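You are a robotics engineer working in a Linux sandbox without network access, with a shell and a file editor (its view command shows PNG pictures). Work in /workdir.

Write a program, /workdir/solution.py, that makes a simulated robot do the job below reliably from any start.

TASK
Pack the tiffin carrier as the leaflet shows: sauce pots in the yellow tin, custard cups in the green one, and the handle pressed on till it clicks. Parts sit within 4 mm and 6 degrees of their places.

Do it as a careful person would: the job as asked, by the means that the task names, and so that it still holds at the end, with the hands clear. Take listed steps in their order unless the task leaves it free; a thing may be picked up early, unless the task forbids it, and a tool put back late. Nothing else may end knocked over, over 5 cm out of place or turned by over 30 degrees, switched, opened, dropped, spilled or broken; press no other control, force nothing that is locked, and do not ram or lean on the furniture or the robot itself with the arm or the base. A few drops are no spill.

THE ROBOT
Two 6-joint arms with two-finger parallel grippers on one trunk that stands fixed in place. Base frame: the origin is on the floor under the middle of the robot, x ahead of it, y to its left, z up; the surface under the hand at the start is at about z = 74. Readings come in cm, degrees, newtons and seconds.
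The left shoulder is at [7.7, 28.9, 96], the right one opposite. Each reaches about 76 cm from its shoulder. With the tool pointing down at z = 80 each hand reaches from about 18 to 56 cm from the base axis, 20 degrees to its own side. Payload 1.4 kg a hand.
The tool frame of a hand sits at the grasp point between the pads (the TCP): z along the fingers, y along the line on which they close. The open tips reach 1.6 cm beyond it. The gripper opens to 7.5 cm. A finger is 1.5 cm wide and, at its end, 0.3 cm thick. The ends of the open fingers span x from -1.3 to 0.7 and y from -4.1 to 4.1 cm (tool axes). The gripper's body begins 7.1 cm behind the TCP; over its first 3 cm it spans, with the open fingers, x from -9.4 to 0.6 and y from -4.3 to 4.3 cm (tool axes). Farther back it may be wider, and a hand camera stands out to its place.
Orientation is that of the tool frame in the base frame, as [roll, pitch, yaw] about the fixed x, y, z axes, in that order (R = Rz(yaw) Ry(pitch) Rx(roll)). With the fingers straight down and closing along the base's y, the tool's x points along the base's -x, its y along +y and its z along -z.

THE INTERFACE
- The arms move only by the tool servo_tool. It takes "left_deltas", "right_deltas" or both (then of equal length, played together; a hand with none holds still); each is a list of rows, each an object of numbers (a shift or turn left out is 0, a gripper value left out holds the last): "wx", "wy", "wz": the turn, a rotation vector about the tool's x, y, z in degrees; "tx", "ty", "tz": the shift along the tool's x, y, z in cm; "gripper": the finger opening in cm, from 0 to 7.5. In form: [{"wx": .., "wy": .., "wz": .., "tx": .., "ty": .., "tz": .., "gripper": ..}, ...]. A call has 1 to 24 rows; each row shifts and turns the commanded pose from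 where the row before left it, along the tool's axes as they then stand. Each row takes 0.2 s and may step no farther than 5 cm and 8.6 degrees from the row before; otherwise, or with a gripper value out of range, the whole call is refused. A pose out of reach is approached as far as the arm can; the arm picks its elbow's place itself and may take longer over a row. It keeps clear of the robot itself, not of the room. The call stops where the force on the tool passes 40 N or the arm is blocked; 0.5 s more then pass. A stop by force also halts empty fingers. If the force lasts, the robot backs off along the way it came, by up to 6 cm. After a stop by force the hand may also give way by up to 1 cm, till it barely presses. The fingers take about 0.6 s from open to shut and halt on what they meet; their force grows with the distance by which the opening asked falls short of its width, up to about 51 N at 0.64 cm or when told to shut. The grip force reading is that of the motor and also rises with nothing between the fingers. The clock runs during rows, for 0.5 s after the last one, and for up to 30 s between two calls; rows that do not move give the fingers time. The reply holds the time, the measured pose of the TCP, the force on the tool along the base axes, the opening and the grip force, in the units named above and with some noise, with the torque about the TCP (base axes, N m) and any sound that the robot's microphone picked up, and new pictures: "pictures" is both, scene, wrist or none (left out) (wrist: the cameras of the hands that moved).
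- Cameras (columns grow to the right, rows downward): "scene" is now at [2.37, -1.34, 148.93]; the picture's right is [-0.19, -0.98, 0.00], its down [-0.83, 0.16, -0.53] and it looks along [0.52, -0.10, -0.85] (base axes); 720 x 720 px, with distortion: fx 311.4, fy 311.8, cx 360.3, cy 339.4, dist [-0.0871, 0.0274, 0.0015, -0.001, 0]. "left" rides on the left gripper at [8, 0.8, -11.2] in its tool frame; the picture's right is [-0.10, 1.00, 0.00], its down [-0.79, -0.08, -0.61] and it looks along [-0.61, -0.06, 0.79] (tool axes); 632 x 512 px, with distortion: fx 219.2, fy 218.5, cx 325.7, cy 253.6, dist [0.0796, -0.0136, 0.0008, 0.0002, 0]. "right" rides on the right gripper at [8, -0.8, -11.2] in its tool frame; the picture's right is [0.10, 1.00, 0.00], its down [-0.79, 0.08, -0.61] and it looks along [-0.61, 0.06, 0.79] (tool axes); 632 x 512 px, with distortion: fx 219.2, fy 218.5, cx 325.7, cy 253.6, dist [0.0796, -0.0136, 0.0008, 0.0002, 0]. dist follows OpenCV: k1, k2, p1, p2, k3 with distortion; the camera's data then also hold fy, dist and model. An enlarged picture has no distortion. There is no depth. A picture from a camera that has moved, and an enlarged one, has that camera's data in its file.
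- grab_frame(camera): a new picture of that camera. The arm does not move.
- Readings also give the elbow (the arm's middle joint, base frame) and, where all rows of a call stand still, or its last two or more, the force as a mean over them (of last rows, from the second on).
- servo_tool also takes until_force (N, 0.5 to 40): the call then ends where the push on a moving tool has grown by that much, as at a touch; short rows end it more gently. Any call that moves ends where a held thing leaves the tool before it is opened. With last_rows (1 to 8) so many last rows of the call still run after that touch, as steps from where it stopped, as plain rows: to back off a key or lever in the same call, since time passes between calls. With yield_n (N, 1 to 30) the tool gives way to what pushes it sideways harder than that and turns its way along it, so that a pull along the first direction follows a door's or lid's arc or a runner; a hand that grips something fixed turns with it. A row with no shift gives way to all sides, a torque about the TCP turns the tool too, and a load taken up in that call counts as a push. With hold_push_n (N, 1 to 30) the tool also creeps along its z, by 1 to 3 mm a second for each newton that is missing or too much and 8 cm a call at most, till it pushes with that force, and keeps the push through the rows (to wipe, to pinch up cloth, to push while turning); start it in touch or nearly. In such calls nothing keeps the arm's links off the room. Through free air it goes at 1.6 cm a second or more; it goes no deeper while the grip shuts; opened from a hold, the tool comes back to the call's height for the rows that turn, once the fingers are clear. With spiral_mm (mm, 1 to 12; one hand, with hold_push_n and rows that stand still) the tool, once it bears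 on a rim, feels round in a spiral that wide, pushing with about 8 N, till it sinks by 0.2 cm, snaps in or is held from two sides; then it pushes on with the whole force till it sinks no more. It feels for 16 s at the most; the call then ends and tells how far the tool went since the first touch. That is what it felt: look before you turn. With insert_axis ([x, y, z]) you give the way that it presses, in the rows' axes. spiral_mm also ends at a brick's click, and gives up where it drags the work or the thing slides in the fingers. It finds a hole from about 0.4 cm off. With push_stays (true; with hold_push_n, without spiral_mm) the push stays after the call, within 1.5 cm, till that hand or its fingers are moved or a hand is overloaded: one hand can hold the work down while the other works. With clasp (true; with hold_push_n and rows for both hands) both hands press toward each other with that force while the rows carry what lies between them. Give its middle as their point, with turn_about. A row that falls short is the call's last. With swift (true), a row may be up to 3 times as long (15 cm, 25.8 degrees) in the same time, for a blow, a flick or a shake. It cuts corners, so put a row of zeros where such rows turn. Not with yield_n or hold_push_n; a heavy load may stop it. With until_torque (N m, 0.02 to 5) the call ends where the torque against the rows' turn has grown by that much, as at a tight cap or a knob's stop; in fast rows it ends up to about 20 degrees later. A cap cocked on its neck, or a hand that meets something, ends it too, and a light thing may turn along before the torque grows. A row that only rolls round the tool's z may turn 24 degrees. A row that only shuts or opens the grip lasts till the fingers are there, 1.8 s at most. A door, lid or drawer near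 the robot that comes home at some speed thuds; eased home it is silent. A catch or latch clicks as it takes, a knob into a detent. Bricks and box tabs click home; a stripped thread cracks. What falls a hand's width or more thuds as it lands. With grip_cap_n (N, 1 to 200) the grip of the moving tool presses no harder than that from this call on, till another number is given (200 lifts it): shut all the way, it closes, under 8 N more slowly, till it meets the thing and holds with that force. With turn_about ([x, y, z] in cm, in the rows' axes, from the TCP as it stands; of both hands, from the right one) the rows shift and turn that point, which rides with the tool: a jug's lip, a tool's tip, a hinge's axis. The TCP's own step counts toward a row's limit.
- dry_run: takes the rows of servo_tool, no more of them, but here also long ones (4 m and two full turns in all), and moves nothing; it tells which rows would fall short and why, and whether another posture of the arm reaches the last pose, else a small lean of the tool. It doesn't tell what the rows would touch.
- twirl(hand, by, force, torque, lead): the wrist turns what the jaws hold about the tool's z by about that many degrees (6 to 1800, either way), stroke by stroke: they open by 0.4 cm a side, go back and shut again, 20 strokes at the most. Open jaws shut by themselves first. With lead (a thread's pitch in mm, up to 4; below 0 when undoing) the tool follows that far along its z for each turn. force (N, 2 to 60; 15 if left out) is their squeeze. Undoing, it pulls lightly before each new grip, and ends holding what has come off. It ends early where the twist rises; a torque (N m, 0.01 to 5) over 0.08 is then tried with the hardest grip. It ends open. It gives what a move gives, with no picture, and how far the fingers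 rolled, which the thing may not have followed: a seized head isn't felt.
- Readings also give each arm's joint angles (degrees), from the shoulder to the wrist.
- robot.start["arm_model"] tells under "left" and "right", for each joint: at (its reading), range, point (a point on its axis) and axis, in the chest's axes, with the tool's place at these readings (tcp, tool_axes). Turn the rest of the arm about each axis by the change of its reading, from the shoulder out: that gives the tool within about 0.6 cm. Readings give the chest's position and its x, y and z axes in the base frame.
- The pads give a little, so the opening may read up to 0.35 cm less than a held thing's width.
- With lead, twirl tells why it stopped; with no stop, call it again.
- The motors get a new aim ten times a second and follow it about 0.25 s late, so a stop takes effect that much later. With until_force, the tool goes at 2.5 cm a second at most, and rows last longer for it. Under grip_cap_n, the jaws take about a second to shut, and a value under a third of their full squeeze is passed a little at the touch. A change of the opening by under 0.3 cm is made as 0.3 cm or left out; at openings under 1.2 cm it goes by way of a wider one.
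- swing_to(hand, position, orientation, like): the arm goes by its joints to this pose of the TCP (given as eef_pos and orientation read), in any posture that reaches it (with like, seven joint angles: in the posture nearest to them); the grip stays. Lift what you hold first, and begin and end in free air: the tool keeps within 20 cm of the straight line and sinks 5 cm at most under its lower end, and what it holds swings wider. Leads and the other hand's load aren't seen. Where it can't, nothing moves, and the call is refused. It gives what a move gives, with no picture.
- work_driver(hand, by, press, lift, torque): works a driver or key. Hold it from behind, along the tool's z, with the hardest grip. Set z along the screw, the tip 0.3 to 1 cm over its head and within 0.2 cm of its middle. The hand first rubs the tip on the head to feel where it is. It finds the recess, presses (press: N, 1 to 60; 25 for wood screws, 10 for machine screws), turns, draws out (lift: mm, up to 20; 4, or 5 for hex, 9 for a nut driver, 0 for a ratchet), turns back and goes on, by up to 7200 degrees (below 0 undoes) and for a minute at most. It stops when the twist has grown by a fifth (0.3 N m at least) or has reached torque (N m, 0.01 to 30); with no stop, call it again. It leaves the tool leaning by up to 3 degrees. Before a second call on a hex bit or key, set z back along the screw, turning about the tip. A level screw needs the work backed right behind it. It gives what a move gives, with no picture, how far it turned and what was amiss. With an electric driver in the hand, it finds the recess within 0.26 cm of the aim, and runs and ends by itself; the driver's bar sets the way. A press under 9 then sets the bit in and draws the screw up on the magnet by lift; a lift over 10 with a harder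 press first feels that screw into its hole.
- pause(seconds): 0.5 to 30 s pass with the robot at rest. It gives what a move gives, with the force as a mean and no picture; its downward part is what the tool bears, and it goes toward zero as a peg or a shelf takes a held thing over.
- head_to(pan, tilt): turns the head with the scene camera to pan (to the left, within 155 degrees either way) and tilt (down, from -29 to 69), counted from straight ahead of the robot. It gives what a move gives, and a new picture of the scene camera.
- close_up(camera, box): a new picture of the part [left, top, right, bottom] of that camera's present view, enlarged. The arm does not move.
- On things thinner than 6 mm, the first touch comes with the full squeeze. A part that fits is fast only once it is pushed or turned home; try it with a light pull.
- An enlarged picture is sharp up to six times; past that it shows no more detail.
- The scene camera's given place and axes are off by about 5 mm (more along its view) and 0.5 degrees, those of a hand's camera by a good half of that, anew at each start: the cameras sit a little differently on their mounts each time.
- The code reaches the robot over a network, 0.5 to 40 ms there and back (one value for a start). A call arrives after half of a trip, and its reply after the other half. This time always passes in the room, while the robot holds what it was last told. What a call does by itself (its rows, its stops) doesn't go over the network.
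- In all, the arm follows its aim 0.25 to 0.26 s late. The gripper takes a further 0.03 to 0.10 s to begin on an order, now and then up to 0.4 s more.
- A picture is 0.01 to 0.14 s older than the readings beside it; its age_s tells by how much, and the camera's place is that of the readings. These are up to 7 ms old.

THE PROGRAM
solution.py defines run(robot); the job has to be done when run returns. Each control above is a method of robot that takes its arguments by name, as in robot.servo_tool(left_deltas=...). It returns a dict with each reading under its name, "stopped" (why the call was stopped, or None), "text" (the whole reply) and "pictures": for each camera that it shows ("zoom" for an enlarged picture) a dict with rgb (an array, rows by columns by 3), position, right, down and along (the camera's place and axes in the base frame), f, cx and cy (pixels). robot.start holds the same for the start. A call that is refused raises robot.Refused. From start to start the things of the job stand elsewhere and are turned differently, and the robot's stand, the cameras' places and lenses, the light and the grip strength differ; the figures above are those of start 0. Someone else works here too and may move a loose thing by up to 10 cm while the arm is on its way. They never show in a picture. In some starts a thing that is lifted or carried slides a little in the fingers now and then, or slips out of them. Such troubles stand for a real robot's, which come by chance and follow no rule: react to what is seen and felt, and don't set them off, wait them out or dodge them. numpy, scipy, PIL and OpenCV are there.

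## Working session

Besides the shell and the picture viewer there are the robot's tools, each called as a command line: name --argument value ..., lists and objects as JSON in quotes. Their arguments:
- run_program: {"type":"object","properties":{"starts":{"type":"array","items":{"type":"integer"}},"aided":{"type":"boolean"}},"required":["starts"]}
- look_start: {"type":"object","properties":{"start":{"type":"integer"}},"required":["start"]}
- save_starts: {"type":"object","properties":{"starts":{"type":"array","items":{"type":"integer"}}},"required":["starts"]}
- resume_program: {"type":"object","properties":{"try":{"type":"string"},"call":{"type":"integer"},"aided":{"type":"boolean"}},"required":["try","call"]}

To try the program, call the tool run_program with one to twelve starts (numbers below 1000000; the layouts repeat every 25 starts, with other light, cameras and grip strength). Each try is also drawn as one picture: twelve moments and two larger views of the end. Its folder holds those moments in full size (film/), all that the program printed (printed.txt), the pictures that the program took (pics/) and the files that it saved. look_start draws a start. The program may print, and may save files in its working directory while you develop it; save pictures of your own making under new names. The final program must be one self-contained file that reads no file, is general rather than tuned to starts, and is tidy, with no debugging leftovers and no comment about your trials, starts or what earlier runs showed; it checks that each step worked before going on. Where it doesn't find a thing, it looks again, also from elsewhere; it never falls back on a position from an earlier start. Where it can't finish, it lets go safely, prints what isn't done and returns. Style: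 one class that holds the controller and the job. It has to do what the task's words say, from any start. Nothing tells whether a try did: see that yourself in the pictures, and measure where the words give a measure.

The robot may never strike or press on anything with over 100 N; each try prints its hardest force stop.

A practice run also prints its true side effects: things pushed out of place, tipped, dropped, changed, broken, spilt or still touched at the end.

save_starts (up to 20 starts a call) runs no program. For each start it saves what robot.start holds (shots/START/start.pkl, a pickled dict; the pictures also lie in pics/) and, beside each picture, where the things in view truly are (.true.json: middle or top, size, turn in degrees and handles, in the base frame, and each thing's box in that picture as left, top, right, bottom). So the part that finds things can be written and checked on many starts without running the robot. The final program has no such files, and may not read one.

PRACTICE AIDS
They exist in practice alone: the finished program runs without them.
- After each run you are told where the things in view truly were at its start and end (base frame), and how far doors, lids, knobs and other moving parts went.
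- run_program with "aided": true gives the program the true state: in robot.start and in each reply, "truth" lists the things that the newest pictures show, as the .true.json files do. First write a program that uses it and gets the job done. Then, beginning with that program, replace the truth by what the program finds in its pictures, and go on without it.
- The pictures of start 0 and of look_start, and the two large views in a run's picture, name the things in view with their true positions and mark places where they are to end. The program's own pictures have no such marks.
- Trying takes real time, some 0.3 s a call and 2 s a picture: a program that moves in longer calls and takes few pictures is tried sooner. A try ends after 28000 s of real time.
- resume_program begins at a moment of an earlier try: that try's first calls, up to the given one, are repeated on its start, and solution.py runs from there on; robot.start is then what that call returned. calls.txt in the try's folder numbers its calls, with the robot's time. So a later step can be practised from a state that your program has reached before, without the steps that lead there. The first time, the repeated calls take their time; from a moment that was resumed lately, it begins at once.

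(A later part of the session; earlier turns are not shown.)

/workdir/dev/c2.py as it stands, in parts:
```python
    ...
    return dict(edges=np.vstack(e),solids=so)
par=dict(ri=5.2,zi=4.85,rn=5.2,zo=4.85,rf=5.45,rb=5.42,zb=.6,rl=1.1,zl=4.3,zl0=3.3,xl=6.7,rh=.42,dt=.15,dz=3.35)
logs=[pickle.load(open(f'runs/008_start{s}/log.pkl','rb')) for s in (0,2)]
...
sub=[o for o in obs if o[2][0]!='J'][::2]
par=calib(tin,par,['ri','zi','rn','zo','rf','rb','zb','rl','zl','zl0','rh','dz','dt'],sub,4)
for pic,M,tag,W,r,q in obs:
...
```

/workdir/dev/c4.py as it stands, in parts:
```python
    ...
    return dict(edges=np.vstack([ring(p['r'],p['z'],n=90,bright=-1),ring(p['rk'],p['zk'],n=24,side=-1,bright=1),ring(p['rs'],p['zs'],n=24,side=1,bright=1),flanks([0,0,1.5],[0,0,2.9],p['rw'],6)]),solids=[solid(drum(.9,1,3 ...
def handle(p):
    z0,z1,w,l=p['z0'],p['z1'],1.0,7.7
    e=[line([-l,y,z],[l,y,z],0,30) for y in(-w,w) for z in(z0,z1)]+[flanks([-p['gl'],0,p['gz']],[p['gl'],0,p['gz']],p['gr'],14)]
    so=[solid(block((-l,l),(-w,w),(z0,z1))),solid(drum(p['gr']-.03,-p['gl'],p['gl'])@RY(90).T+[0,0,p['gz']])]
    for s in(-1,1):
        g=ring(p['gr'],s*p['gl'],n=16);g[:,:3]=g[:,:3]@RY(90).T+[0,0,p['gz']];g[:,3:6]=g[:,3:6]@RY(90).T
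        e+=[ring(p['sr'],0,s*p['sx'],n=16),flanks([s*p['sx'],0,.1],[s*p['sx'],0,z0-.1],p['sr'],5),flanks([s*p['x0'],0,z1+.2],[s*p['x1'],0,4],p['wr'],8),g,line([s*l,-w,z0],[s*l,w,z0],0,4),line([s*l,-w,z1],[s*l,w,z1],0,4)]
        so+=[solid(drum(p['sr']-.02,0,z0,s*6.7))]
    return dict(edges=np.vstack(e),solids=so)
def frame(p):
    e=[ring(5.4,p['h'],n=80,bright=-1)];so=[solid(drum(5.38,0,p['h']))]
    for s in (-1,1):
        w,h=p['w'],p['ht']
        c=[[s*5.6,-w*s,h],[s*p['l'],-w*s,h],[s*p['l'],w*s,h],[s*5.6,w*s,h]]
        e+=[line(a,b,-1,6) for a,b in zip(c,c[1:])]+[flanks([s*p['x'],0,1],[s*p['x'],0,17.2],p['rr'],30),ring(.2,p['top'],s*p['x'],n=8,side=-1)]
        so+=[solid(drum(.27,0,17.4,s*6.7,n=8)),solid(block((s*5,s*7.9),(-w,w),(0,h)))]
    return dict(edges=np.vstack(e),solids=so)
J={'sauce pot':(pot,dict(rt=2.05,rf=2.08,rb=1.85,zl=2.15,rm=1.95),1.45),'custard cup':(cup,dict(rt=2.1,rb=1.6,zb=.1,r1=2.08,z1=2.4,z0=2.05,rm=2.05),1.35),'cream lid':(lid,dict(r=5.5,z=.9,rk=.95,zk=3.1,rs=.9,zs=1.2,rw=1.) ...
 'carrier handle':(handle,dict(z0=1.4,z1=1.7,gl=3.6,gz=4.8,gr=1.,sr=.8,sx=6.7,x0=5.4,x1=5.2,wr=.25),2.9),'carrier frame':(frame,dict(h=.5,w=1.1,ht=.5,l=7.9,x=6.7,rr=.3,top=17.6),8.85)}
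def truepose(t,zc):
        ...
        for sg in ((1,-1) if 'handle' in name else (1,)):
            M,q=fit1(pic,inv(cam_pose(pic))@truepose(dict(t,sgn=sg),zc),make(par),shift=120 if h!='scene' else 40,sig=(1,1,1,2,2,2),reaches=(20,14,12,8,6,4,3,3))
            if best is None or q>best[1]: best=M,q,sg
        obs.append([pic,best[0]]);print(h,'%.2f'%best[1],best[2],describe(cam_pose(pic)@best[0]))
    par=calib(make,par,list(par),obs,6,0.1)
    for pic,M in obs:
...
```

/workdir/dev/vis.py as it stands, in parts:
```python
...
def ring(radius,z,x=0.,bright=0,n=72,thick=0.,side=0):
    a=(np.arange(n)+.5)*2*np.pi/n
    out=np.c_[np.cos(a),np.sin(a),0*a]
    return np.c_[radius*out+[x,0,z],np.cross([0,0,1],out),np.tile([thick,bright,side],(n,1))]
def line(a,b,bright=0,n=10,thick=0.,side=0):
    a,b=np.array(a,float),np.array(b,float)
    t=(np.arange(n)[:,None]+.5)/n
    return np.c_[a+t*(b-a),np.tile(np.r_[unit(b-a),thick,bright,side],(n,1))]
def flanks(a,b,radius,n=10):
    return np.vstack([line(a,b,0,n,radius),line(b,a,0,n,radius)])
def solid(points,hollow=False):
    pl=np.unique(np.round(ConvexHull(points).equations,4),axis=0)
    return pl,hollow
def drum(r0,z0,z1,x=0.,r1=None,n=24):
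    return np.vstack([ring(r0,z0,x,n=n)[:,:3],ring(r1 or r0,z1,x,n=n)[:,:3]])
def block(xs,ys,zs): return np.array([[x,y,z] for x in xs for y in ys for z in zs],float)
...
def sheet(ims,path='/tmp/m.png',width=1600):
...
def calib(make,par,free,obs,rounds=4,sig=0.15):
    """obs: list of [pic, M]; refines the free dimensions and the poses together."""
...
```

View /workdir/start0/pics/000_scene.png

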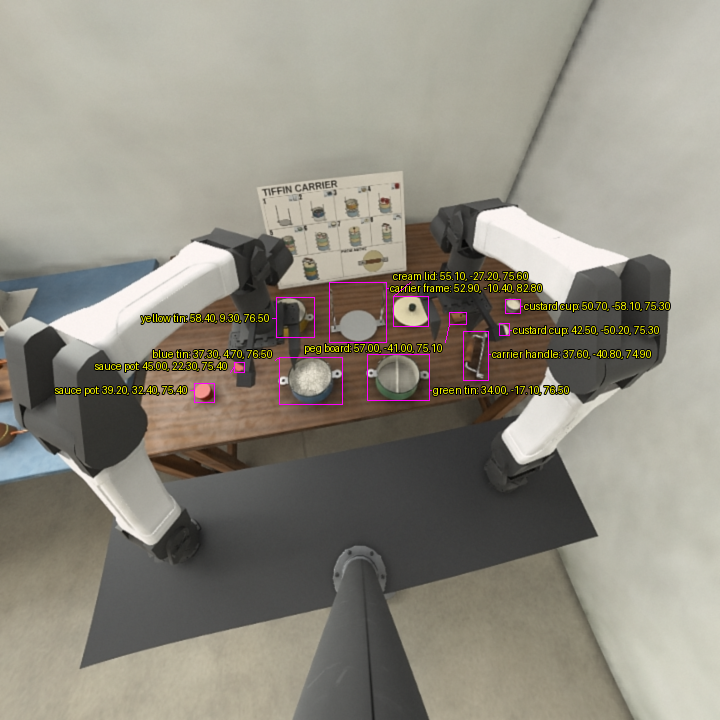

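```bash
cd /workdir; ls runs/010_start5/pics runs/001_start0/pics runs/003_start0/pics runs/005_start0/pics; cat mont.py; python3 - <<'E'
import pickle,glob,json,numpy as np
for i in range(13):
    t=json.load(open(glob.glob(f'shots/{i}/pics/*scene*.true.json')[0]))
    t=t if isinstance(t,list) else t.get('things',t)
    print(i,' | '.join('%s %.0f,%.0f y%.0f'%(x['name'].replace('carrier ','')[:6],x['centre'][0],x['centre'][1],x['yaw']) for x in t if x['name'] not in('leaflet',)))
E
```

```text
runs/001_start0/pics:
000_left.json
000_left.png
000_right.json
000_right.png
000_scene.json
000_scene.png
001_zoom.json
001_zoom.png
002_zoom.json
002_zoom.png
003_zoom.json
003_zoom.png
004_zoom.json
004_zoom.png
005_zoom.json
005_zoom.png
006_zoom.json
006_zoom.png
007_zoom.json
007_zoom.png
008_zoom.json
008_zoom.png
009_zoom.json
009_zoom.png
010_zoom.json
010_zoom.png

runs/003_start0/pics:
000_left.json
000_left.png
000_right.json
000_right.png
000_scene.json
000_scene.png

runs/005_start0/pics:
000_left.json
000_left.png
000_right.json
000_right.png
000_scene.json
000_scene.png
004_scene.json
004_scene.png
005_zoom.json
005_zoom.png
006_zoom.json
006_zoom.png
007_zoom.json
007_zoom.png
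008_zoom.json
008_zoom.png
009_zoom.json
009_zoom.png
010_zoom.json
010_zoom.png
012_left.json
012_left.png
013_zoom.json
013_zoom.png
014_zoom.json
014_zoom.png
015_zoom.json
015_zoom.png
019_left.json
019_left.png
020_zoom.json
020_zoom.png
026_right.json
026_right.png
027_zoom.json
027_zoom.png
028_zoom.json
028_zoom.png
029_zoom.json
029_zoom.png
030_zoom.json
030_zoom.png
034_right.json
034_right.png
035_zoom.json
035_zoom.png
040_right.json
040_right.png
041_zoom.json
041_zoom.png
042_zoom.json
042_zoom.png

runs/010_start5/pics:
000_left.json
000_left.png
000_right.json
000_right.png
000_scene.json
000_scene.png
003_scene.json
003_scene.png
004_zoom.json
004_zoom.png
005_zoom.json
005_zoom.png
006_zoom.json
006_zoom.png
007_zoom.json
007_zoom.png
008_zoom.json
008_zoom.png
009_zoom.json
009_zoom.png
010_zoom.json
010_zoom.png
013_zoom.json
013_zoom.png
017_zoom.json
017_zoom.png
020_zoom.json
020_zoom.png
024_zoom.json
024_zoom.png
027_zoom.json
027_zoom.png
031_zoom.json
031_zoom.png
035_zoom.json
035_zoom.png
039_zoom.json
039_zoom.png
042_zoom.json
042_zoom.png
046_zoom.json
046_zoom.png
051_zoom.json
051_zoom.png
056_zoom.json
056_zoom.png
060_zoom.json
060_zoom.png
import sys
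from PIL import Image
def mont(files, out, cols=3, crop=None, scale=1.0):
    ims=[Image.open(f).convert('RGB') for f in files]
    if crop: ims=[i.crop(crop) for i in ims]
    if scale!=1: ims=[i.resize((int(i.width*scale),int(i.height*scale)),Image.LANCZOS) for i in ims]
    w=max(i.width for i in ims);h=max(i.height for i in ims)
    rows=(len(ims)+cols-1)//cols
    M=Image.new('RGB',(w*cols,h*rows))
    for k,i in enumerate(ims): M.paste(i,((k%cols)*w,(k//cols)*h))
    M.save(out)
if __name__=='__main__':
    mont(sys.argv[4:],sys.argv[1],int(sys.argv[2]),scale=float(sys.argv[3]))
0 frame 53,-10 y-91 | blue t 37,5 y-93 | yellow 58,9 y-112 | green  34,-17 y77 | sauce  39,32 y-88 | sauce  45,22 y9 | custar 51,-58 y162 | custar 42,-50 y-115 | cream  55,-27 y86 | handle 38,-41 y148 | peg bo 57,-41 y-90
1 frame 44,-8 y178 | blue t 33,12 y17 | yellow 52,12 y76 | green  34,-24 y-90 | sauce  51,28 y101 | sauce  51,35 y-148 | custar 32,-36 y119 | custar 24,-23 y66 | cream  49,-22 y76 | handle 49,-46 y-105 | peg bo 52,-38 y-63
2 frame 51,-12 y-46 | blue t 32,12 y-122 | yellow 52,6 y4 | green  28,-28 y94 | sauce  61,24 y120 | sauce  40,32 y17 | custar 42,-27 y-70 | custar 27,-50 y171 | cream  55,-31 y-168 | handle 54,-50 y159 | peg bo 46,-45 y-69 | copper 32,81 y-90
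3 frame 40,-18 y-169 | blue t 39,0 y70 | yellow 58,0 y36 | green  36,-36 y-27 | sauce  36,18 y-108 | sauce  56,14 y176 | custar 67,-58 y-8 | custar 42,-59 y46 | cream  59,-27 y-35 | handle 48,-61 y91 | peg bo 57,-46 y-90 | copper 37,76 y-90
4 frame 47,-10 y-89 | blue t 37,10 y168 | yellow 31,-10 y78 | green  39,-29 y-90 | sauce  55,9 y-6 | sauce  51,21 y-91 | custar 34,-43 y132 | custar 35,-51 y-77 | cream  63,-10 y-23 | handle 61,-38 y-45 | peg bo 61,-43 y-114
5 frame 38,-11 y82 | blue t 39,17 y-101 | yellow 56,5 y118 | green  37,-31 y-126 | sauce  32,34 y178 | sauce  50,21 y-131 | custar 55,-13 y-73 | custar 32,-51 y-122 | cream  55,-25 y80 | handle 53,-49 y177 | peg bo 57,-36 y-90
6 frame 42,-14 y-8 | blue t 41,2 y0 | yellow 47,20 y82 | green  37,-38 y-45 | sauce  35,20 y-103 | sauce  55,-0 y14 | custar 66,-54 y-115 | custar 60,-28 y-12 | cream  62,-14 y127 | handle 43,-61 y-154 | peg bo 57,-46 y-90
7 frame 48,-5 y-90 | blue t 42,15 y89 | yellow 60,35 y147 | green  35,-10 y-88 | sauce  41,41 y-179 | sauce  33,30 y-143 | custar 39,-31 y-18 | custar 49,-49 y-162 | cream  52,-21 y91 | handle 63,-48 y-61 | peg bo 63,-39 y-128
8 frame 37,-10 y-11 | blue t 40,11 y-45 | yellow 62,15 y58 | green  41,-30 y1 | sauce  56,33 y138 | sauce  42,43 y-150 | custar 55,-51 y121 | custar 33,-57 y-53 | cream  59,-7 y73 | handle 58,-37 y-59
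9 frame 42,-14 y150 | blue t 33,8 y-9 | yellow 51,6 y-93 | green  33,-34 y83 | sauce  33,22 y123 | sauce  43,19 y161 | custar 36,-62 y-74 | custar 27,-48 y168 | cream  47,-33 y-80 | handle 63,-41 y-80 | peg bo 54,-48 y-90
10 frame 38,0 y1 | blue t 33,25 y15 | yellow 54,37 y76 | green  33,-27 y178 | sauce  29,11 y179 | sauce  52,0 y172 | custar 40,-10 y97 | custar 28,-52 y151 | cream  49,-42 y-77 | handle 56,-22 y36 | peg bo 53,-26 y-117
11 frame 37,1 y-10 | blue t 37,24 y4 | yellow 55,15 y67 | green  33,-19 y-101 | sauce  26,40 y-177 | sauce  42,42 y26 | custar 29,-43 y-82 | custar 49,-41 y42 | cream  57,-19 y134 | handle 56,-3 y4 | peg bo 52,-31 y-90
12 frame 45,-3 y-158 | blue t 38,32 y-72 | yellow 37,14 y179 | green  44,-42 y-91 | sauce  56,15 y-168 | sauce  64,34 y143 | custar 52,-19 y-154 | custar 36,-21 y-153 | cream  63,-18 y174 | handle 63,-42 y-142 | peg bo 61,-36 y-125
```

```bash
cd /workdir; python3 - <<'E'
import sys; sys.path.insert(0,'dev')
from vis import *
log=pickle.load(open('runs/010_start5/log.pkl','rb'))
ims=[]
for t,h,r,pic in log:
    if t['name']=='carrier handle':
        print(h,t,pic['f'],pic['rgb'].shape)
        ims.append(pic['rgb'])
sheet(ims,width=2000)
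E
```

```text
scene {'name': 'carrier handle', 'centre': [53.3, -48.8, 74.9], 'size': [15.4, 2.0, 5.8], 'yaw': 177.0, 'tilt': 88, 'foot_top_z': [73.9, 76.0]} 1979.6 (720, 720, 3)
right {'name': 'carrier handle', 'centre': [53.3, -48.8, 74.9], 'size': [15.4, 2.0, 5.8], 'yaw': 177.0, 'tilt': 88, 'foot_top_z': [73.9, 76.0]} 542.9 (511, 632, 3)
right {'name': 'carrier handle', 'centre': [53.3, -48.8, 74.9], 'size': [15.4, 2.0, 5.8], 'yaw': 177.0, 'tilt': 88, 'foot_top_z': [73.9, 76.0]} 543.3 (511, 632, 3)
right {'name': 'carrier handle', 'centre': [53.3, -48.8, 74.9], 'size': [15.4, 2.0, 5.8], 'yaw': 177.0, 'tilt': 88, 'foot_top_z': [73.9, 76.0]} 545.7 (511, 632, 3)
right {'name': 'carrier handle', 'centre': [53.3, -48.8, 74.9], 'size': [15.4, 2.0, 5.8], 'yaw': 177.0, 'tilt': 88, 'foot_top_z': [73.9, 76.0]} 547.0 (511, 632, 3)
```

View /tmp/m.png

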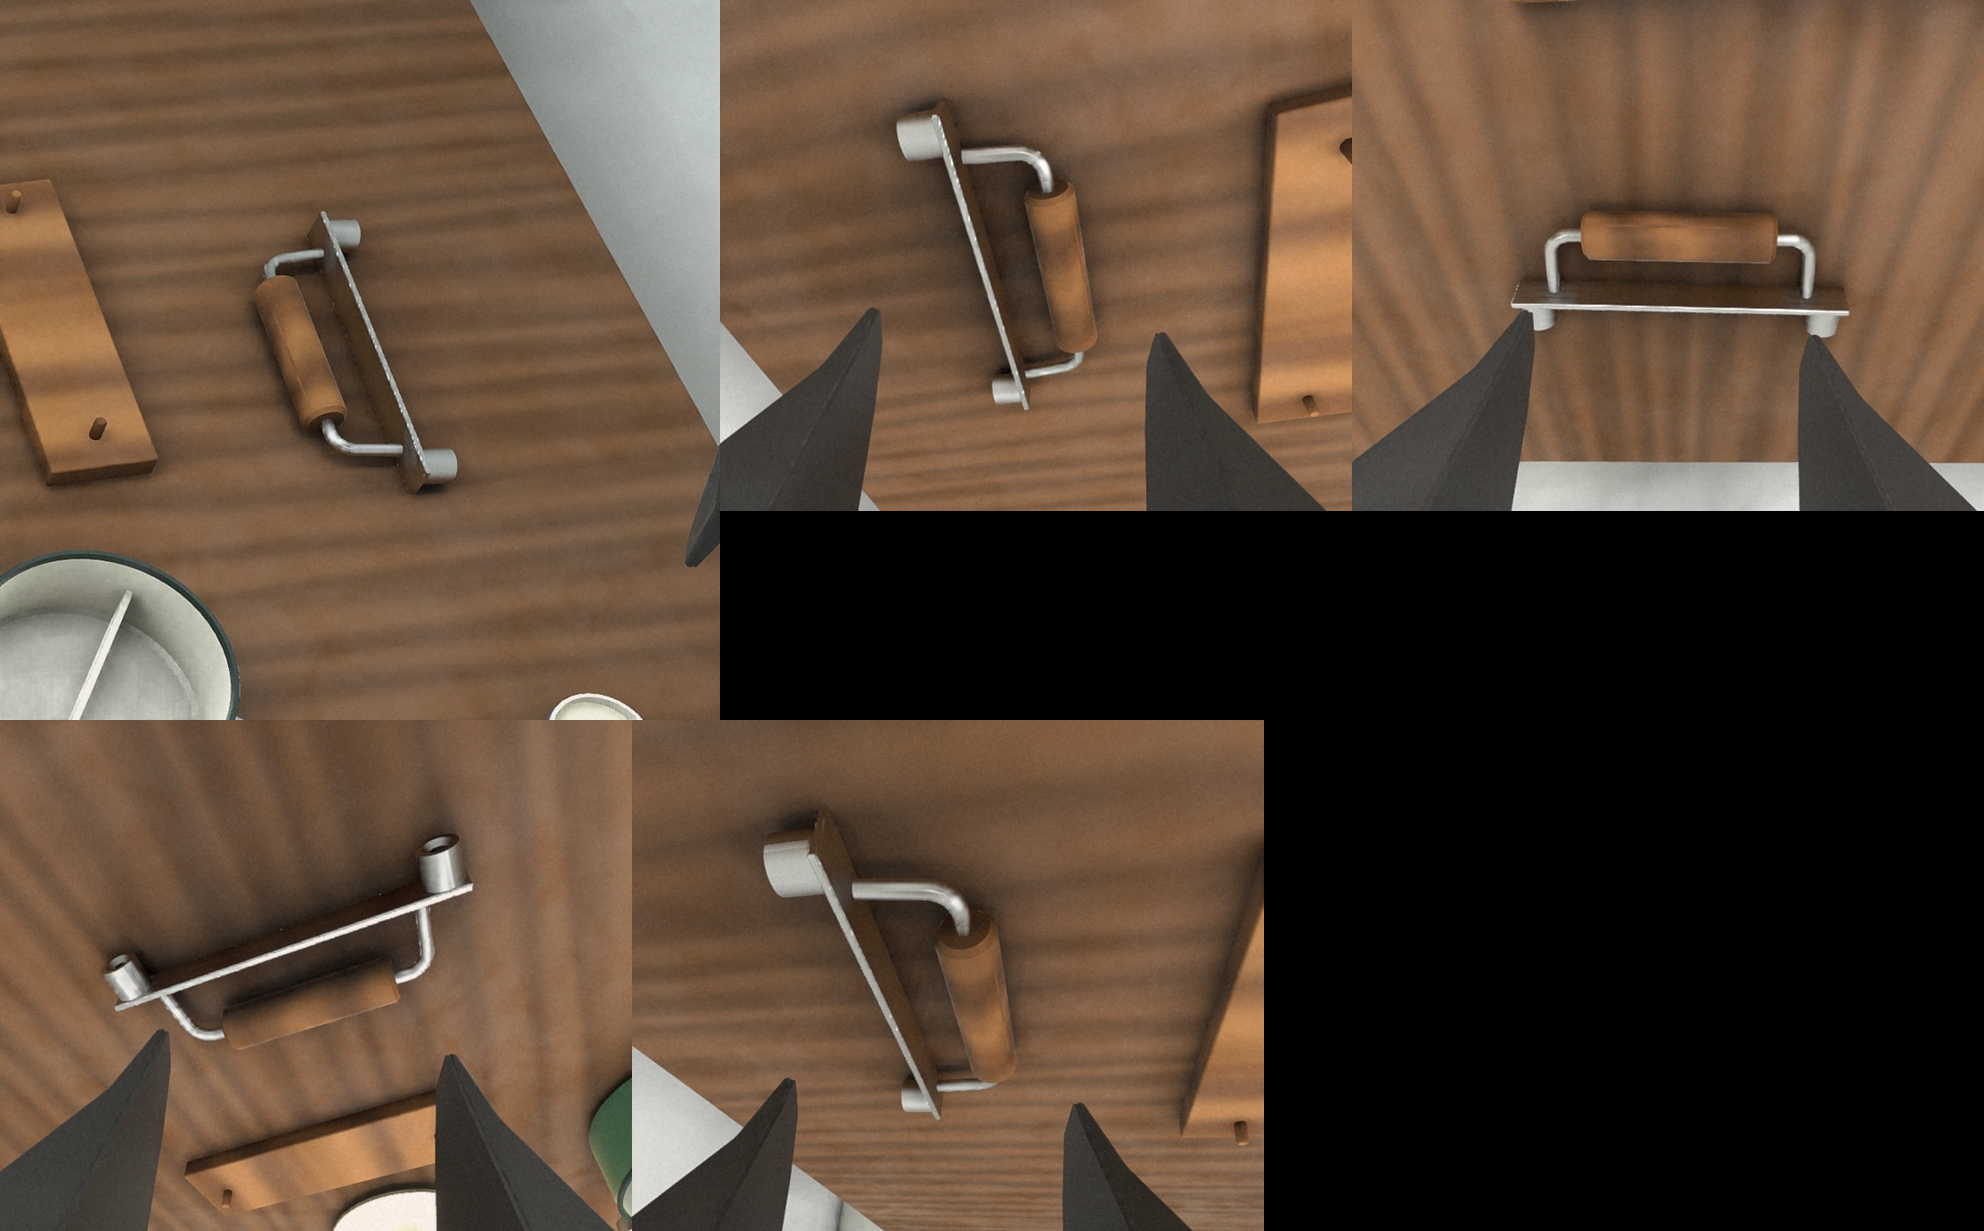

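```bash
cd /workdir; python3 - <<'E'
import re
s=open('dev/c4.py').read()
a=s.index('def handle(p):');b=s.index('def frame(p):')
new='''def handle(p):
    z0,z1,w,l=p['z0'],p['z1'],p['w'],p['l']
    e=[line([-l,y,z],[l,y,z],0,24) for y in(-w,w) for z in(z0,z1)]+[flanks([-p['gl']+.3,0,p['gz']],[p['gl']-.3,0,p['gz']],p['gr'],12)]
    so=[solid(block((-l,l),(-w,w),(z0,z1))),solid(drum(p['gr']-.03,-p['gl'],p['gl'])@RY(90).T+[0,0,p['gz']])]
    for s in(-1,1):
        g=ring(p['ge'],s*p['gl'],n=12);g[:,:3]=g[:,:3]@RY(90).T+[0,0,p['gz']];g[:,3:6]=g[:,3:6]@RY(90).T
        wx,b,gz=p['wx'],p['b'],p['gz']
        path=[[s*wx,0,z1+.1],[s*wx,0,gz-b]]+[[s*(wx-b+b*np.cos(a)),0,gz-b+b*np.sin(a)] for a in np.radians([30,60,90])]+[[s*p['gl'],0,gz]]
        wire=np.vstack([flanks(u,v,p['wr'],n) for u,v,n in zip(path,path[1:],(8,1,1,1,2))]);wire[:,7]=p['ws']
        e+=[ring(p['sr'],p['sz'],s*p['sx'],n=20),flanks([s*p['sx'],0,.1],[s*p['sx'],0,z0-.1],p['sr'],5),wire,g,line([s*l,-w,z0],[s*l,w,z0],0,3),line([s*l,-w,z1],[s*l,w,z1],0,3)]
        so+=[solid(drum(p['sr']-.02,0,z0,s*6.7))]
    return dict(edges=np.vstack(e),solids=so)
'''
s=s[:a]+new+s[b:]
s=s.replace("dict(z0=1.4,z1=1.7,gl=3.6,gz=4.8,gr=1.,sr=.8,sx=6.7,x0=5.4,x1=5.2,wr=.25)","dict(z0=1.4,z1=1.65,w=1.,l=7.7,gl=4.2,gz=4.8,gr=1.,ge=.9,sr=.8,sz=0,sx=6.7,wx=5.7,b=.8,wr=.25,ws=0)")
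s=s.replace("par=calib(make,par,list(par),obs,6,0.1)","par=calib(make,par,[k for k in par if k not in('ws','sx','x')],obs,6,0.1)")
s=s.replace("sig=(1,1,1,2,2,2),reaches","sig=(1,1,1,2,2,2),reaches")
open('dev/c4.py','w').write(s)
E
python3 dev/c4.py 'carrier handle'
```

```text
scene 0.56 1 p [ 54.58 -51.42  74.49] rpy [ 86.62   1.31 177.77]
right 0.62 1 p [ 54.07 -52.69  75.35] rpy [ 90.13   2.54 174.48]
right 0.37 1 p [ 53.44 -52.65  74.89] rpy [ 86.13   3.12 175.36]
right 0.61 1 p [ 54.23 -52.47  75.16] rpy [ 86.5   -0.94 175.72]
right 0.49 1 p [ 53.88 -52.58  75.72] rpy [ 89.4    2.43 174.77]
{'z0': 1.42, 'z1': 1.7, 'w': 0.802, 'l': 7.566, 'gl': 4.04, 'gz': 4.748, 'gr': 0.987, 'ge': 0.754, 'sr': 0.714, 'sz': 0.012, 'sx': 6.7, 'wx': 5.66, 'b': 1.138, 'wr': 0.211, 'ws': 0.0}
   0.74 p [ 52.38 -49.6   77.5 ] rpy [ 87.64  -0.41 176.62]
   0.77 p [ 53.65 -52.55  75.84] rpy [ 88.18   2.05 174.3 ]
   0.71 p [ 53.33 -52.41  75.53] rpy [ 89.7    3.22 174.89]
   0.67 p [ 54.13 -52.71  75.72] rpy [ 88.31  -2.63 176.61]
   0.71 p [ 53.36 -52.4   76.08] rpy [ 86.7    0.16 173.66]
```

View /tmp/m.png

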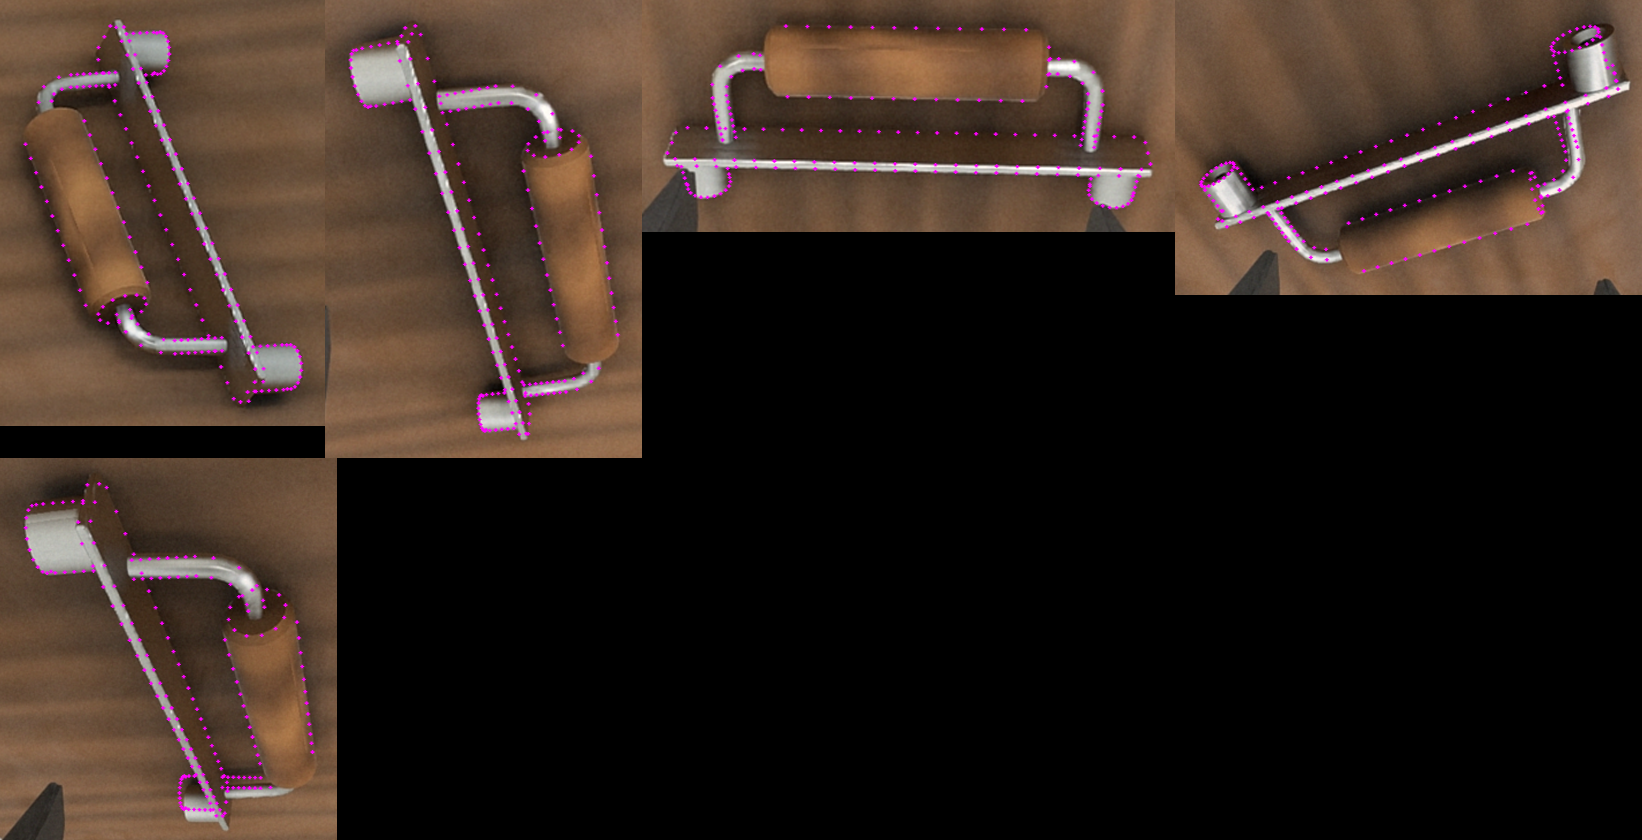

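```bash
cd /workdir; python3 - <<'E'
s=open('dev/c4.py').read()
s=s.replace("e=[line([-l,y,z],[l,y,z],0,24) for y in(-w,w) for z in(z0,z1)]","e=[line([-l*s,w,z],[l*s,w,z],p['ws'],24) for s,z in((1,z0),(-1,z1))]+[line([-l,-w,z],[l,-w,z],0,8) for z in(z0,z1)]")
s=s.replace("wr=.25,ws=0)","wr=.25,ws=int(os.environ.get('WS',1)))").replace("import sys;","import sys,os;").replace("not in('ws','sx','x')","not in('ws','l','x')")
s=s.replace("wire[:,7]=p['ws']","wire[:,7]=p['ws']*int(os.environ.get('W2',1))")
s=s.replace("gl=4.2,gz=4.8,gr=1.,ge=.9,sr=.8,sz=0,sx=6.7,wx=5.7,b=.8","gl=4.1,gz=4.8,gr=1.,ge=.8,sr=.75,sz=0,sx=6.7,wx=5.7,b=1.1")
open('dev/c4.py','w').write(s)
E
for a in 1 -1; do for b in 1 -1; do echo $a $b; WS=$a W2=$b python3 dev/c4.py 'carrier handle' | tail -6; done; done
```

```text
1 1
{'z0': 1.413, 'z1': 1.684, 'w': 1.002, 'l': 7.7, 'gl': 4.24, 'gz': 4.694, 'gr': 1.006, 'ge': 0.968, 'sr': 0.923, 'sz': 0.062, 'sx': 6.64, 'wx': 5.653, 'b': 1.327, 'wr': 0.122, 'ws': 1.0}
   0.61 p [ 53.66 -50.95  75.33] rpy [ 89.09   2.56 178.47]
   0.61 p [ 53.24 -52.48  76.01] rpy [ 91.99   2.18 174.35]
   0.54 p [ 53.68 -52.18  75.77] rpy [ 92.4    2.39 174.23]
   0.55 p [ 53.99 -52.56  75.34] rpy [ 84.27   4.82 172.62]
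   0.66 p [ 53.49 -52.4   76.03] rpy [ 89.26   3.57 175.26]
1 -1
{'z0': 1.393, 'z1': 1.676, 'w': 0.725, 'l': 7.7, 'gl': 4.055, 'gz': 4.826, 'gr': 1.012, 'ge': 0.785, 'sr': 0.647, 'sz': -0.039, 'sx': 6.845, 'wx': 5.744, 'b': 1.152, 'wr': 0.203, 'ws': 1.0}
   0.85 p [ 53.9  -51.03  75.49] rpy [ 89.7    0.33 177.06]
   0.83 p [ 53.98 -52.71  75.47] rpy [ 89.83   2.74 174.49]
   0.76 p [ 53.31 -52.66  75.29] rpy [ 90.07   3.03 174.76]
   0.76 p [ 53.87 -52.43  75.38] rpy [ 89.34   2.61 173.84]
   0.78 p [ 53.95 -52.58  76.04] rpy [ 89.12   3.22 175.11]
-1 1
{'z0': 1.558, 'z1': 1.557, 'w': 1.039, 'l': 7.7, 'gl': 4.038, 'gz': 4.769, 'gr': 0.989, 'ge': 0.763, 'sr': 0.772, 'sz': -0.0, 'sx': 6.712, 'wx': 5.665, 'b': 1.189, 'wr': 0.2, 'ws': -1.0}
   0.64 p [ 52.81 -49.97  76.86] rpy [ 86.84   0.04 176.93]
   0.69 p [ 53.69 -52.56  75.62] rpy [ 84.32   2.72 174.54]
   0.53 p [ 53.32 -52.44  75.36] rpy [ 87.87   2.77 174.58]
   0.55 p [ 53.84 -52.47  75.37] rpy [ 87.08   3.37 173.36]
   0.66 p [ 53.63 -52.4   76.1 ] rpy [ 86.07   3.21 175.16]
-1 -1
{'z0': 1.519, 'z1': 1.516, 'w': 1.043, 'l': 7.7, 'gl': 4.106, 'gz': 4.736, 'gr': 0.987, 'ge': 0.691, 'sr': 0.748, 'sz': 0.051, 'sx': 6.729, 'wx': 5.66, 'b': 1.183, 'wr': 0.304, 'ws': -1.0}
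   0.45 p [ 51.71 -49.19  77.73] rpy [ 90.18  -1.06 176.19]
   0.48 p [ 53.43 -52.52  75.73] rpy [ 86.51  -2.17 173.2 ]
   0.37 p [ 53.81 -52.39  75.37] rpy [ 86.41  -0.38 172.  ]
   0.39 p [ 54.18 -52.27  74.44] rpy [ 91.79   0.38 174.96]
   0.36 p [ 52.96 -52.32  76.  ] rpy [ 85.77   2.41 174.71]
```

```bash
cd /workdir; sed -i "s/w=1.,l=7.7,gl=4.1/w=.75,l=7.7,gl=4.05/; s/sr=.75,sz=0,sx=6.7,wx=5.7/sr=.68,sz=0,sx=6.8,wx=5.74/" dev/c4.py; WS=1 W2=-1 python3 dev/c4.py 'carrier handle' 'carrier frame'
```

```text
scene 0.75 1 p [ 53.74 -50.86  75.71] rpy [ 89.66   0.29 177.06]
right 0.76 1 p [ 53.88 -52.67  75.59] rpy [ 90.45   1.97 174.34]
right 0.75 1 p [ 53.31 -52.61  75.34] rpy [ 90.1    2.98 174.74]
right 0.69 1 p [ 53.91 -52.52  75.51] rpy [ 89.39   0.86 174.67]
right 0.71 1 p [ 53.87 -52.54  76.08] rpy [ 89.55   2.67 174.84]
{'z0': 1.39, 'z1': 1.673, 'w': 0.721, 'l': 7.7, 'gl': 4.049, 'gz': 4.826, 'gr': 1.012, 'ge': 0.786, 'sr': 0.642, 'sz': -0.044, 'sx': 6.848, 'wx': 5.741, 'b': 1.15, 'wr': 0.203, 'ws': 1.0}
   0.86 p [ 53.91 -51.03  75.49] rpy [ 89.63   0.39 177.1 ]
   0.82 p [ 53.98 -52.72  75.46] rpy [ 89.92   2.82 174.51]
   0.76 p [ 53.31 -52.65  75.29] rpy [ 90.05   2.98 174.72]
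   0.75 p [ 53.86 -52.43  75.39] rpy [ 89.5    2.63 173.83]
   0.78 p [ 53.96 -52.58  76.04] rpy [ 89.16   3.26 175.12]
scene 0.73 1 p [ 37.77 -10.18  75.83] rpy [-1.3  -0.36 81.22]
right 0.88 1 p [ 38.55 -10.21  74.67] rpy [-1.29 -2.92 81.09]
right 0.64 1 p [ 38.23 -10.02  74.63] rpy [-0.39 -2.17 80.44]
right 0.58 1 p [38.43 -9.77 75.48] rpy [-0.77 -2.47 80.65]
{'h': 0.54, 'w': 1.067, 'ht': 0.45, 'l': 7.9, 'x': 6.7, 'rr': 0.293, 'top': 17.616}
   0.70 p [ 37.73 -10.17  75.86] rpy [-1.23 -0.38 81.37]
   0.90 p [ 38.54 -10.22  74.65] rpy [-1.28 -2.91 81.07]
   0.85 p [ 38.24 -10.01  74.6 ] rpy [-1.33 -2.86 80.58]
   0.62 p [38.44 -9.77 75.46] rpy [-0.74 -2.5  80.63]
```

View /tmp/m.png

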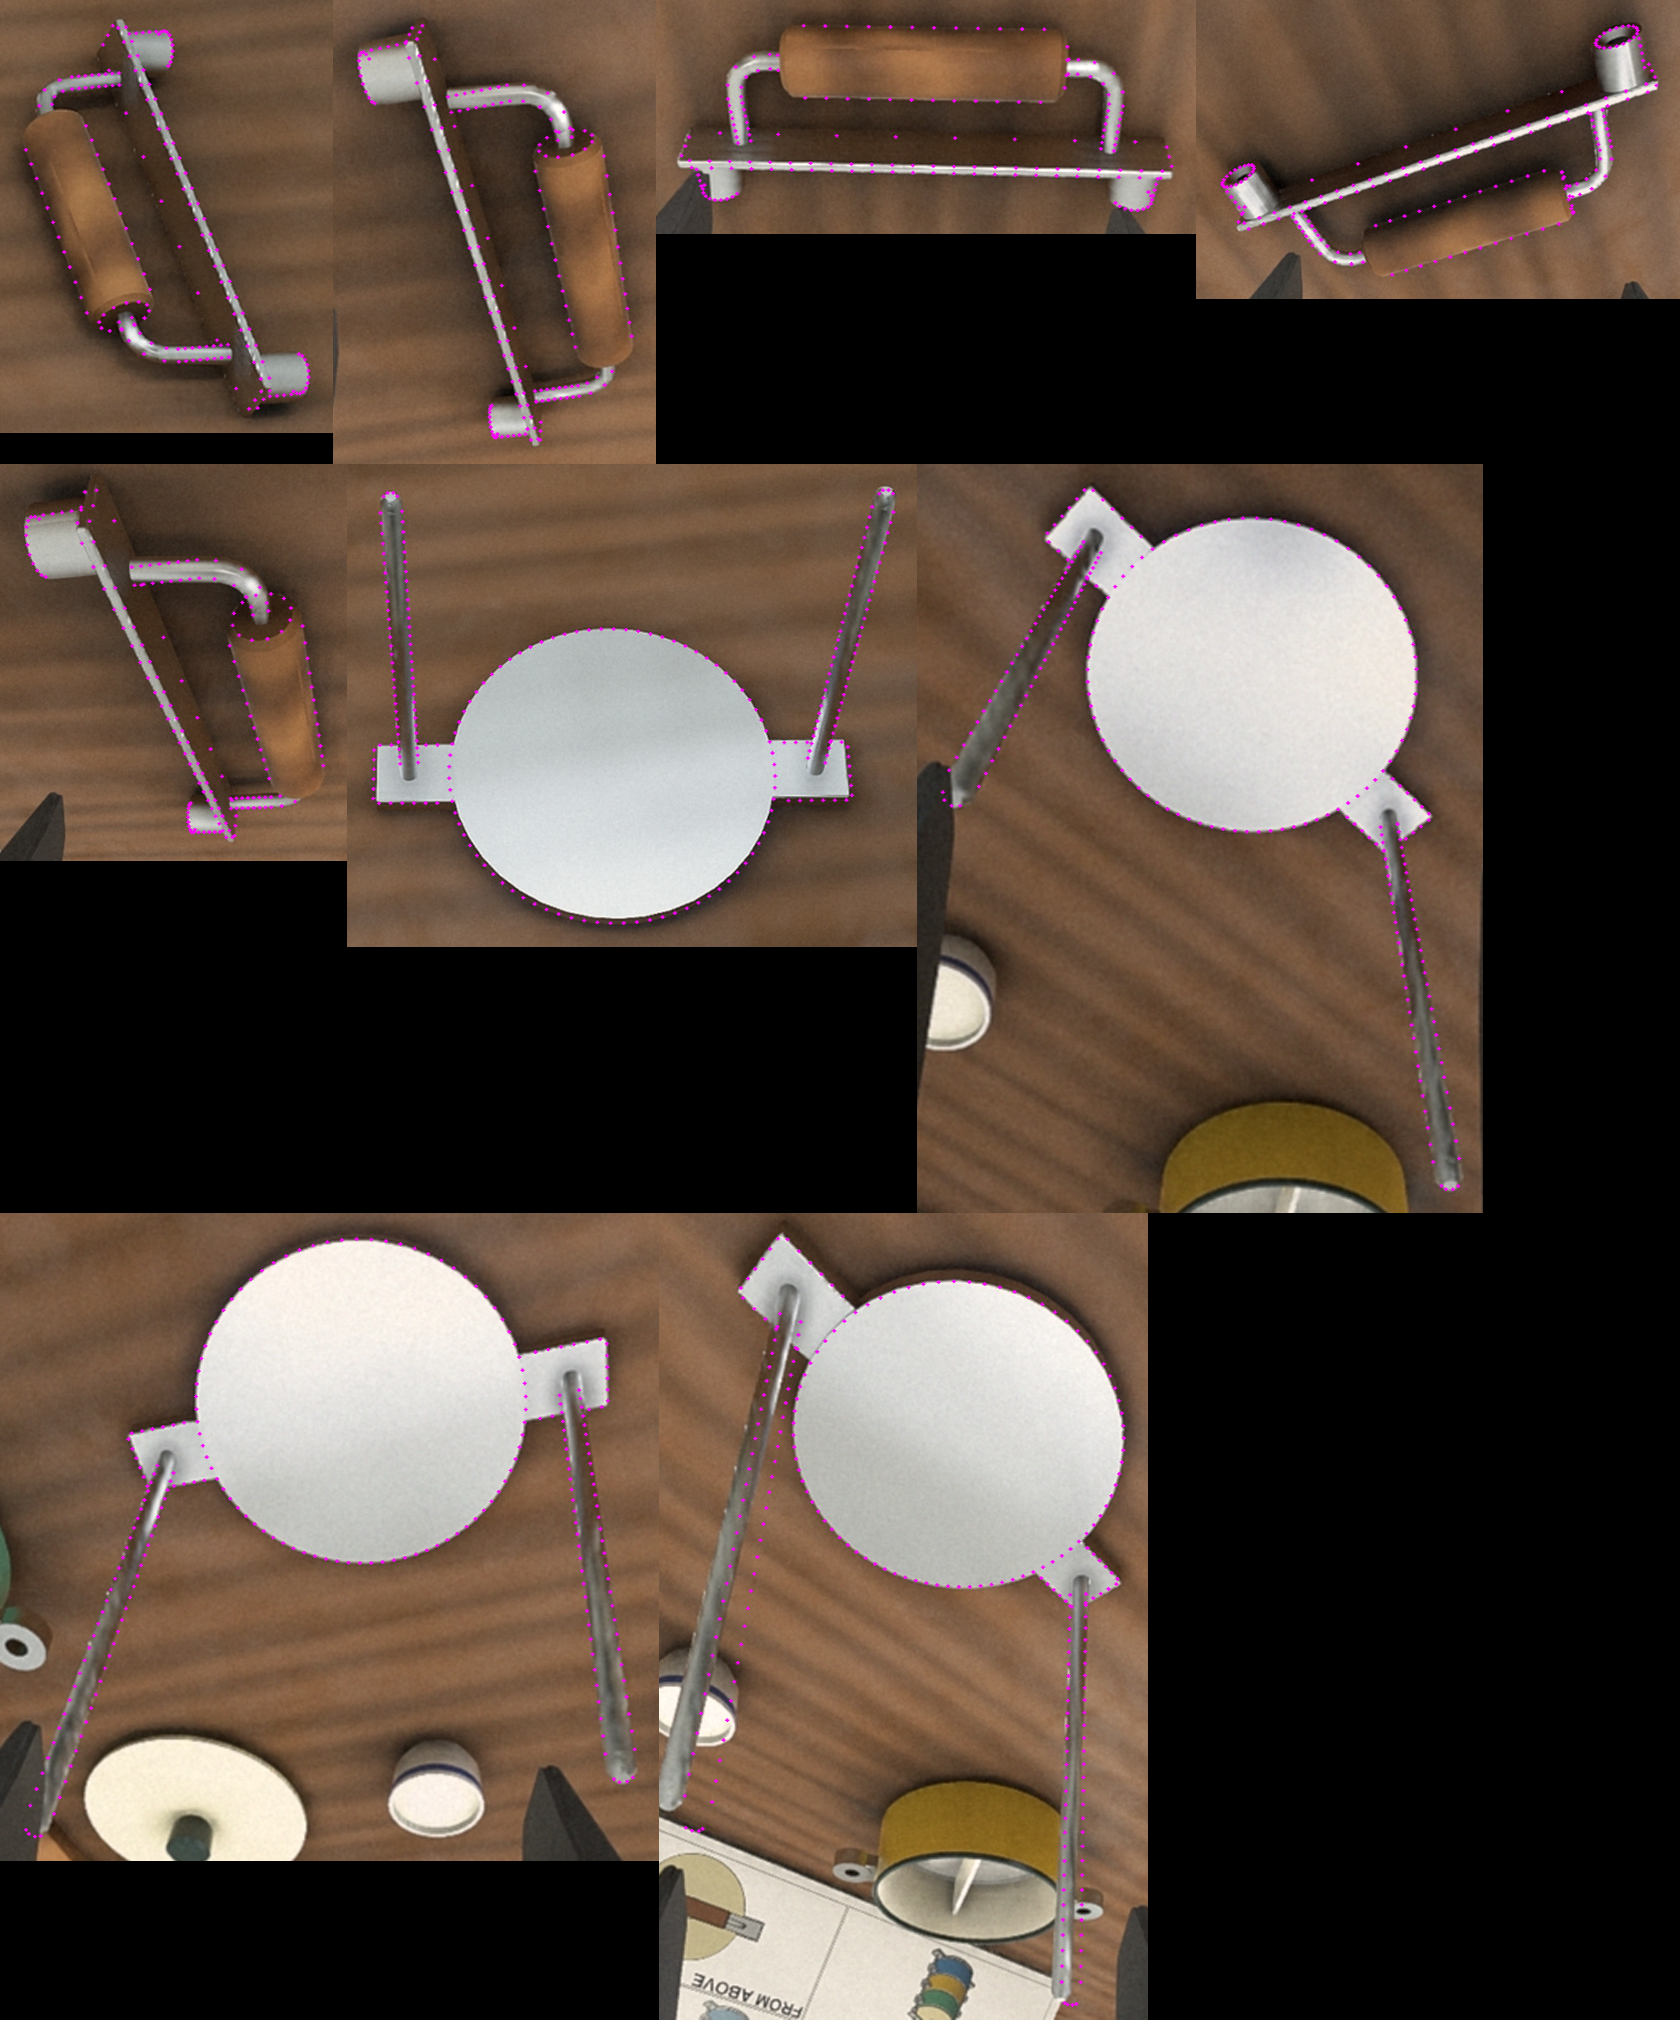

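```bash
cd /workdir; sed -i "s/not in('ws','l','x')/not in('ws','l')/; s/dict(h=.5,w=1.1,ht=.5,l=7.9,x=6.7,rr=.3,top=17.6)/dict(h=.5,w=1.05,ht=.45,l=7.9,x=6.83,rr=.3,top=17.6,rd=5.4)/; s/e=\[ring(5.4,p\['h'\]/e=[ring(p['rd'],p['h']/" dev/c4.py; python3 dev/c4.py 'carrier frame'; sed -i "s/\['ri','zi','rn','zo','rf','rb','zb','rl','zl','zl0','rh','dz','dt'\],sub,4/['ri','zi','rn','zo','rf','rb','zb','rl','zl','zl0','rh','dz','dt','xl'],sub,7/; s/rl=1.1,zl=4.3,zl0=3.3,xl=6.7/rl=1.0,zl=4.2,zl0=3.3,xl=6.8/" dev/c2.py; time python3 dev/c2.py | head -14
```

```text
scene 0.87 1 p [ 38.26 -10.3   75.01] rpy [-0.93 -0.5  82.12]
right 0.86 1 p [ 38.52 -10.23  74.74] rpy [-0.8  -2.3  80.59]
right 0.85 1 p [ 38.27 -10.02  74.58] rpy [-1.12 -3.32 81.49]
right 0.85 1 p [38.47 -9.76 75.48] rpy [-0.03 -3.8  81.15]
{'h': 0.562, 'w': 1.074, 'ht': 0.425, 'l': 7.9, 'x': 6.845, 'rr': 0.276, 'top': 17.468, 'rd': 5.419}
   0.94 p [ 38.26 -10.3   74.95] rpy [-0.57 -0.53 81.76]
   0.92 p [ 38.58 -10.19  74.55] rpy [-0.87 -2.45 80.85]
   0.90 p [ 38.27 -10.02  74.53] rpy [-0.73 -3.26 80.89]
   0.92 p [38.53 -9.71 75.34] rpy [-0.03 -3.88 81.47]
{'ri': 5.204, 'zi': 4.692, 'rn': 5.268, 'zo': 4.797, 'rf': 5.465, 'rb': 5.475, 'zb': 0.522, 'rl': 1.101, 'zl': 4.198, 'zl0': 3.223, 'xl': 6.761, 'rh': 0.426, 'dt': 0.142, 'dz': 3.182}
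0          0.92 dq [ 0.74 -0.38 -0.09  0.08  1.51 -0.89] d [ 0.11 -0.07  0.23 -1.34 -1.05  1.33]
J1 3       0.94 dq [ 0.72 -0.26 -0.17  0.11  1.59 -0.87] d [ 0.14 -0.08  0.21 -1.37 -1.09  1.27]
J1 -3      0.92 dq [ 1.06 -0.36 -0.1   0.06  1.59 -0.86] d [ 0.05  0.08  0.23 -1.39 -1.09  1.59]
J1 -3      0.90 dq [ 1.1  -0.4  -0.04  0.01  1.58 -0.84] d [ 0.04  0.1   0.23 -1.42 -1.05  1.62]
J1 3       0.92 dq [ 0.74 -0.29 -0.13  0.04  1.58 -0.86] d [ 0.15 -0.07  0.21 -1.4  -1.07  1.27]
J2 3       0.91 dq [ 0.71 -0.34 -0.1   0.01  1.56 -0.87] d [ 0.16 -0.08  0.21 -1.33 -1.08  1.36]
J2 -3      0.90 dq [ 0.79 -0.28 -0.1   0.08  1.62 -0.83] d [ 0.11 -0.07  0.18 -1.44 -0.99  1.36]
J2 -3      0.90 dq [ 0.78 -0.27 -0.03 -0.01  1.66 -0.86] d [ 0.1  -0.09  0.16 -1.5  -1.03  1.27]
J2 3       0.93 dq [ 0.7  -0.36 -0.09  0.04  1.56 -0.9 ] d [ 0.14 -0.09  0.22 -1.38 -1.09  1.28]
J3 3       0.90 dq [ 0.77 -0.33 -0.14  0.01  1.59 -0.86] d [ 0.17 -0.06  0.22 -1.35 -1.12  1.38]
J3 -3      0.90 dq [ 0.75 -0.32 -0.05 -0.    1.57 -0.87] d [ 0.12 -0.08  0.18 -1.38 -1.04  1.36]
J3 -3      0.90 dq [ 0.78 -0.32 -0.08  0.1   1.59 -0.84] d [ 0.07 -0.06  0.2  -1.45 -0.99  1.25]
J3 3       0.91 dq [ 0.81 -0.36 -0.07  0.05  1.59 -0.85] d [ 0.1  -0.04  0.22 -1.41 -1.08  1.33]
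real	0m31.817s
user	0m41.407s
sys	0m0.723s
```

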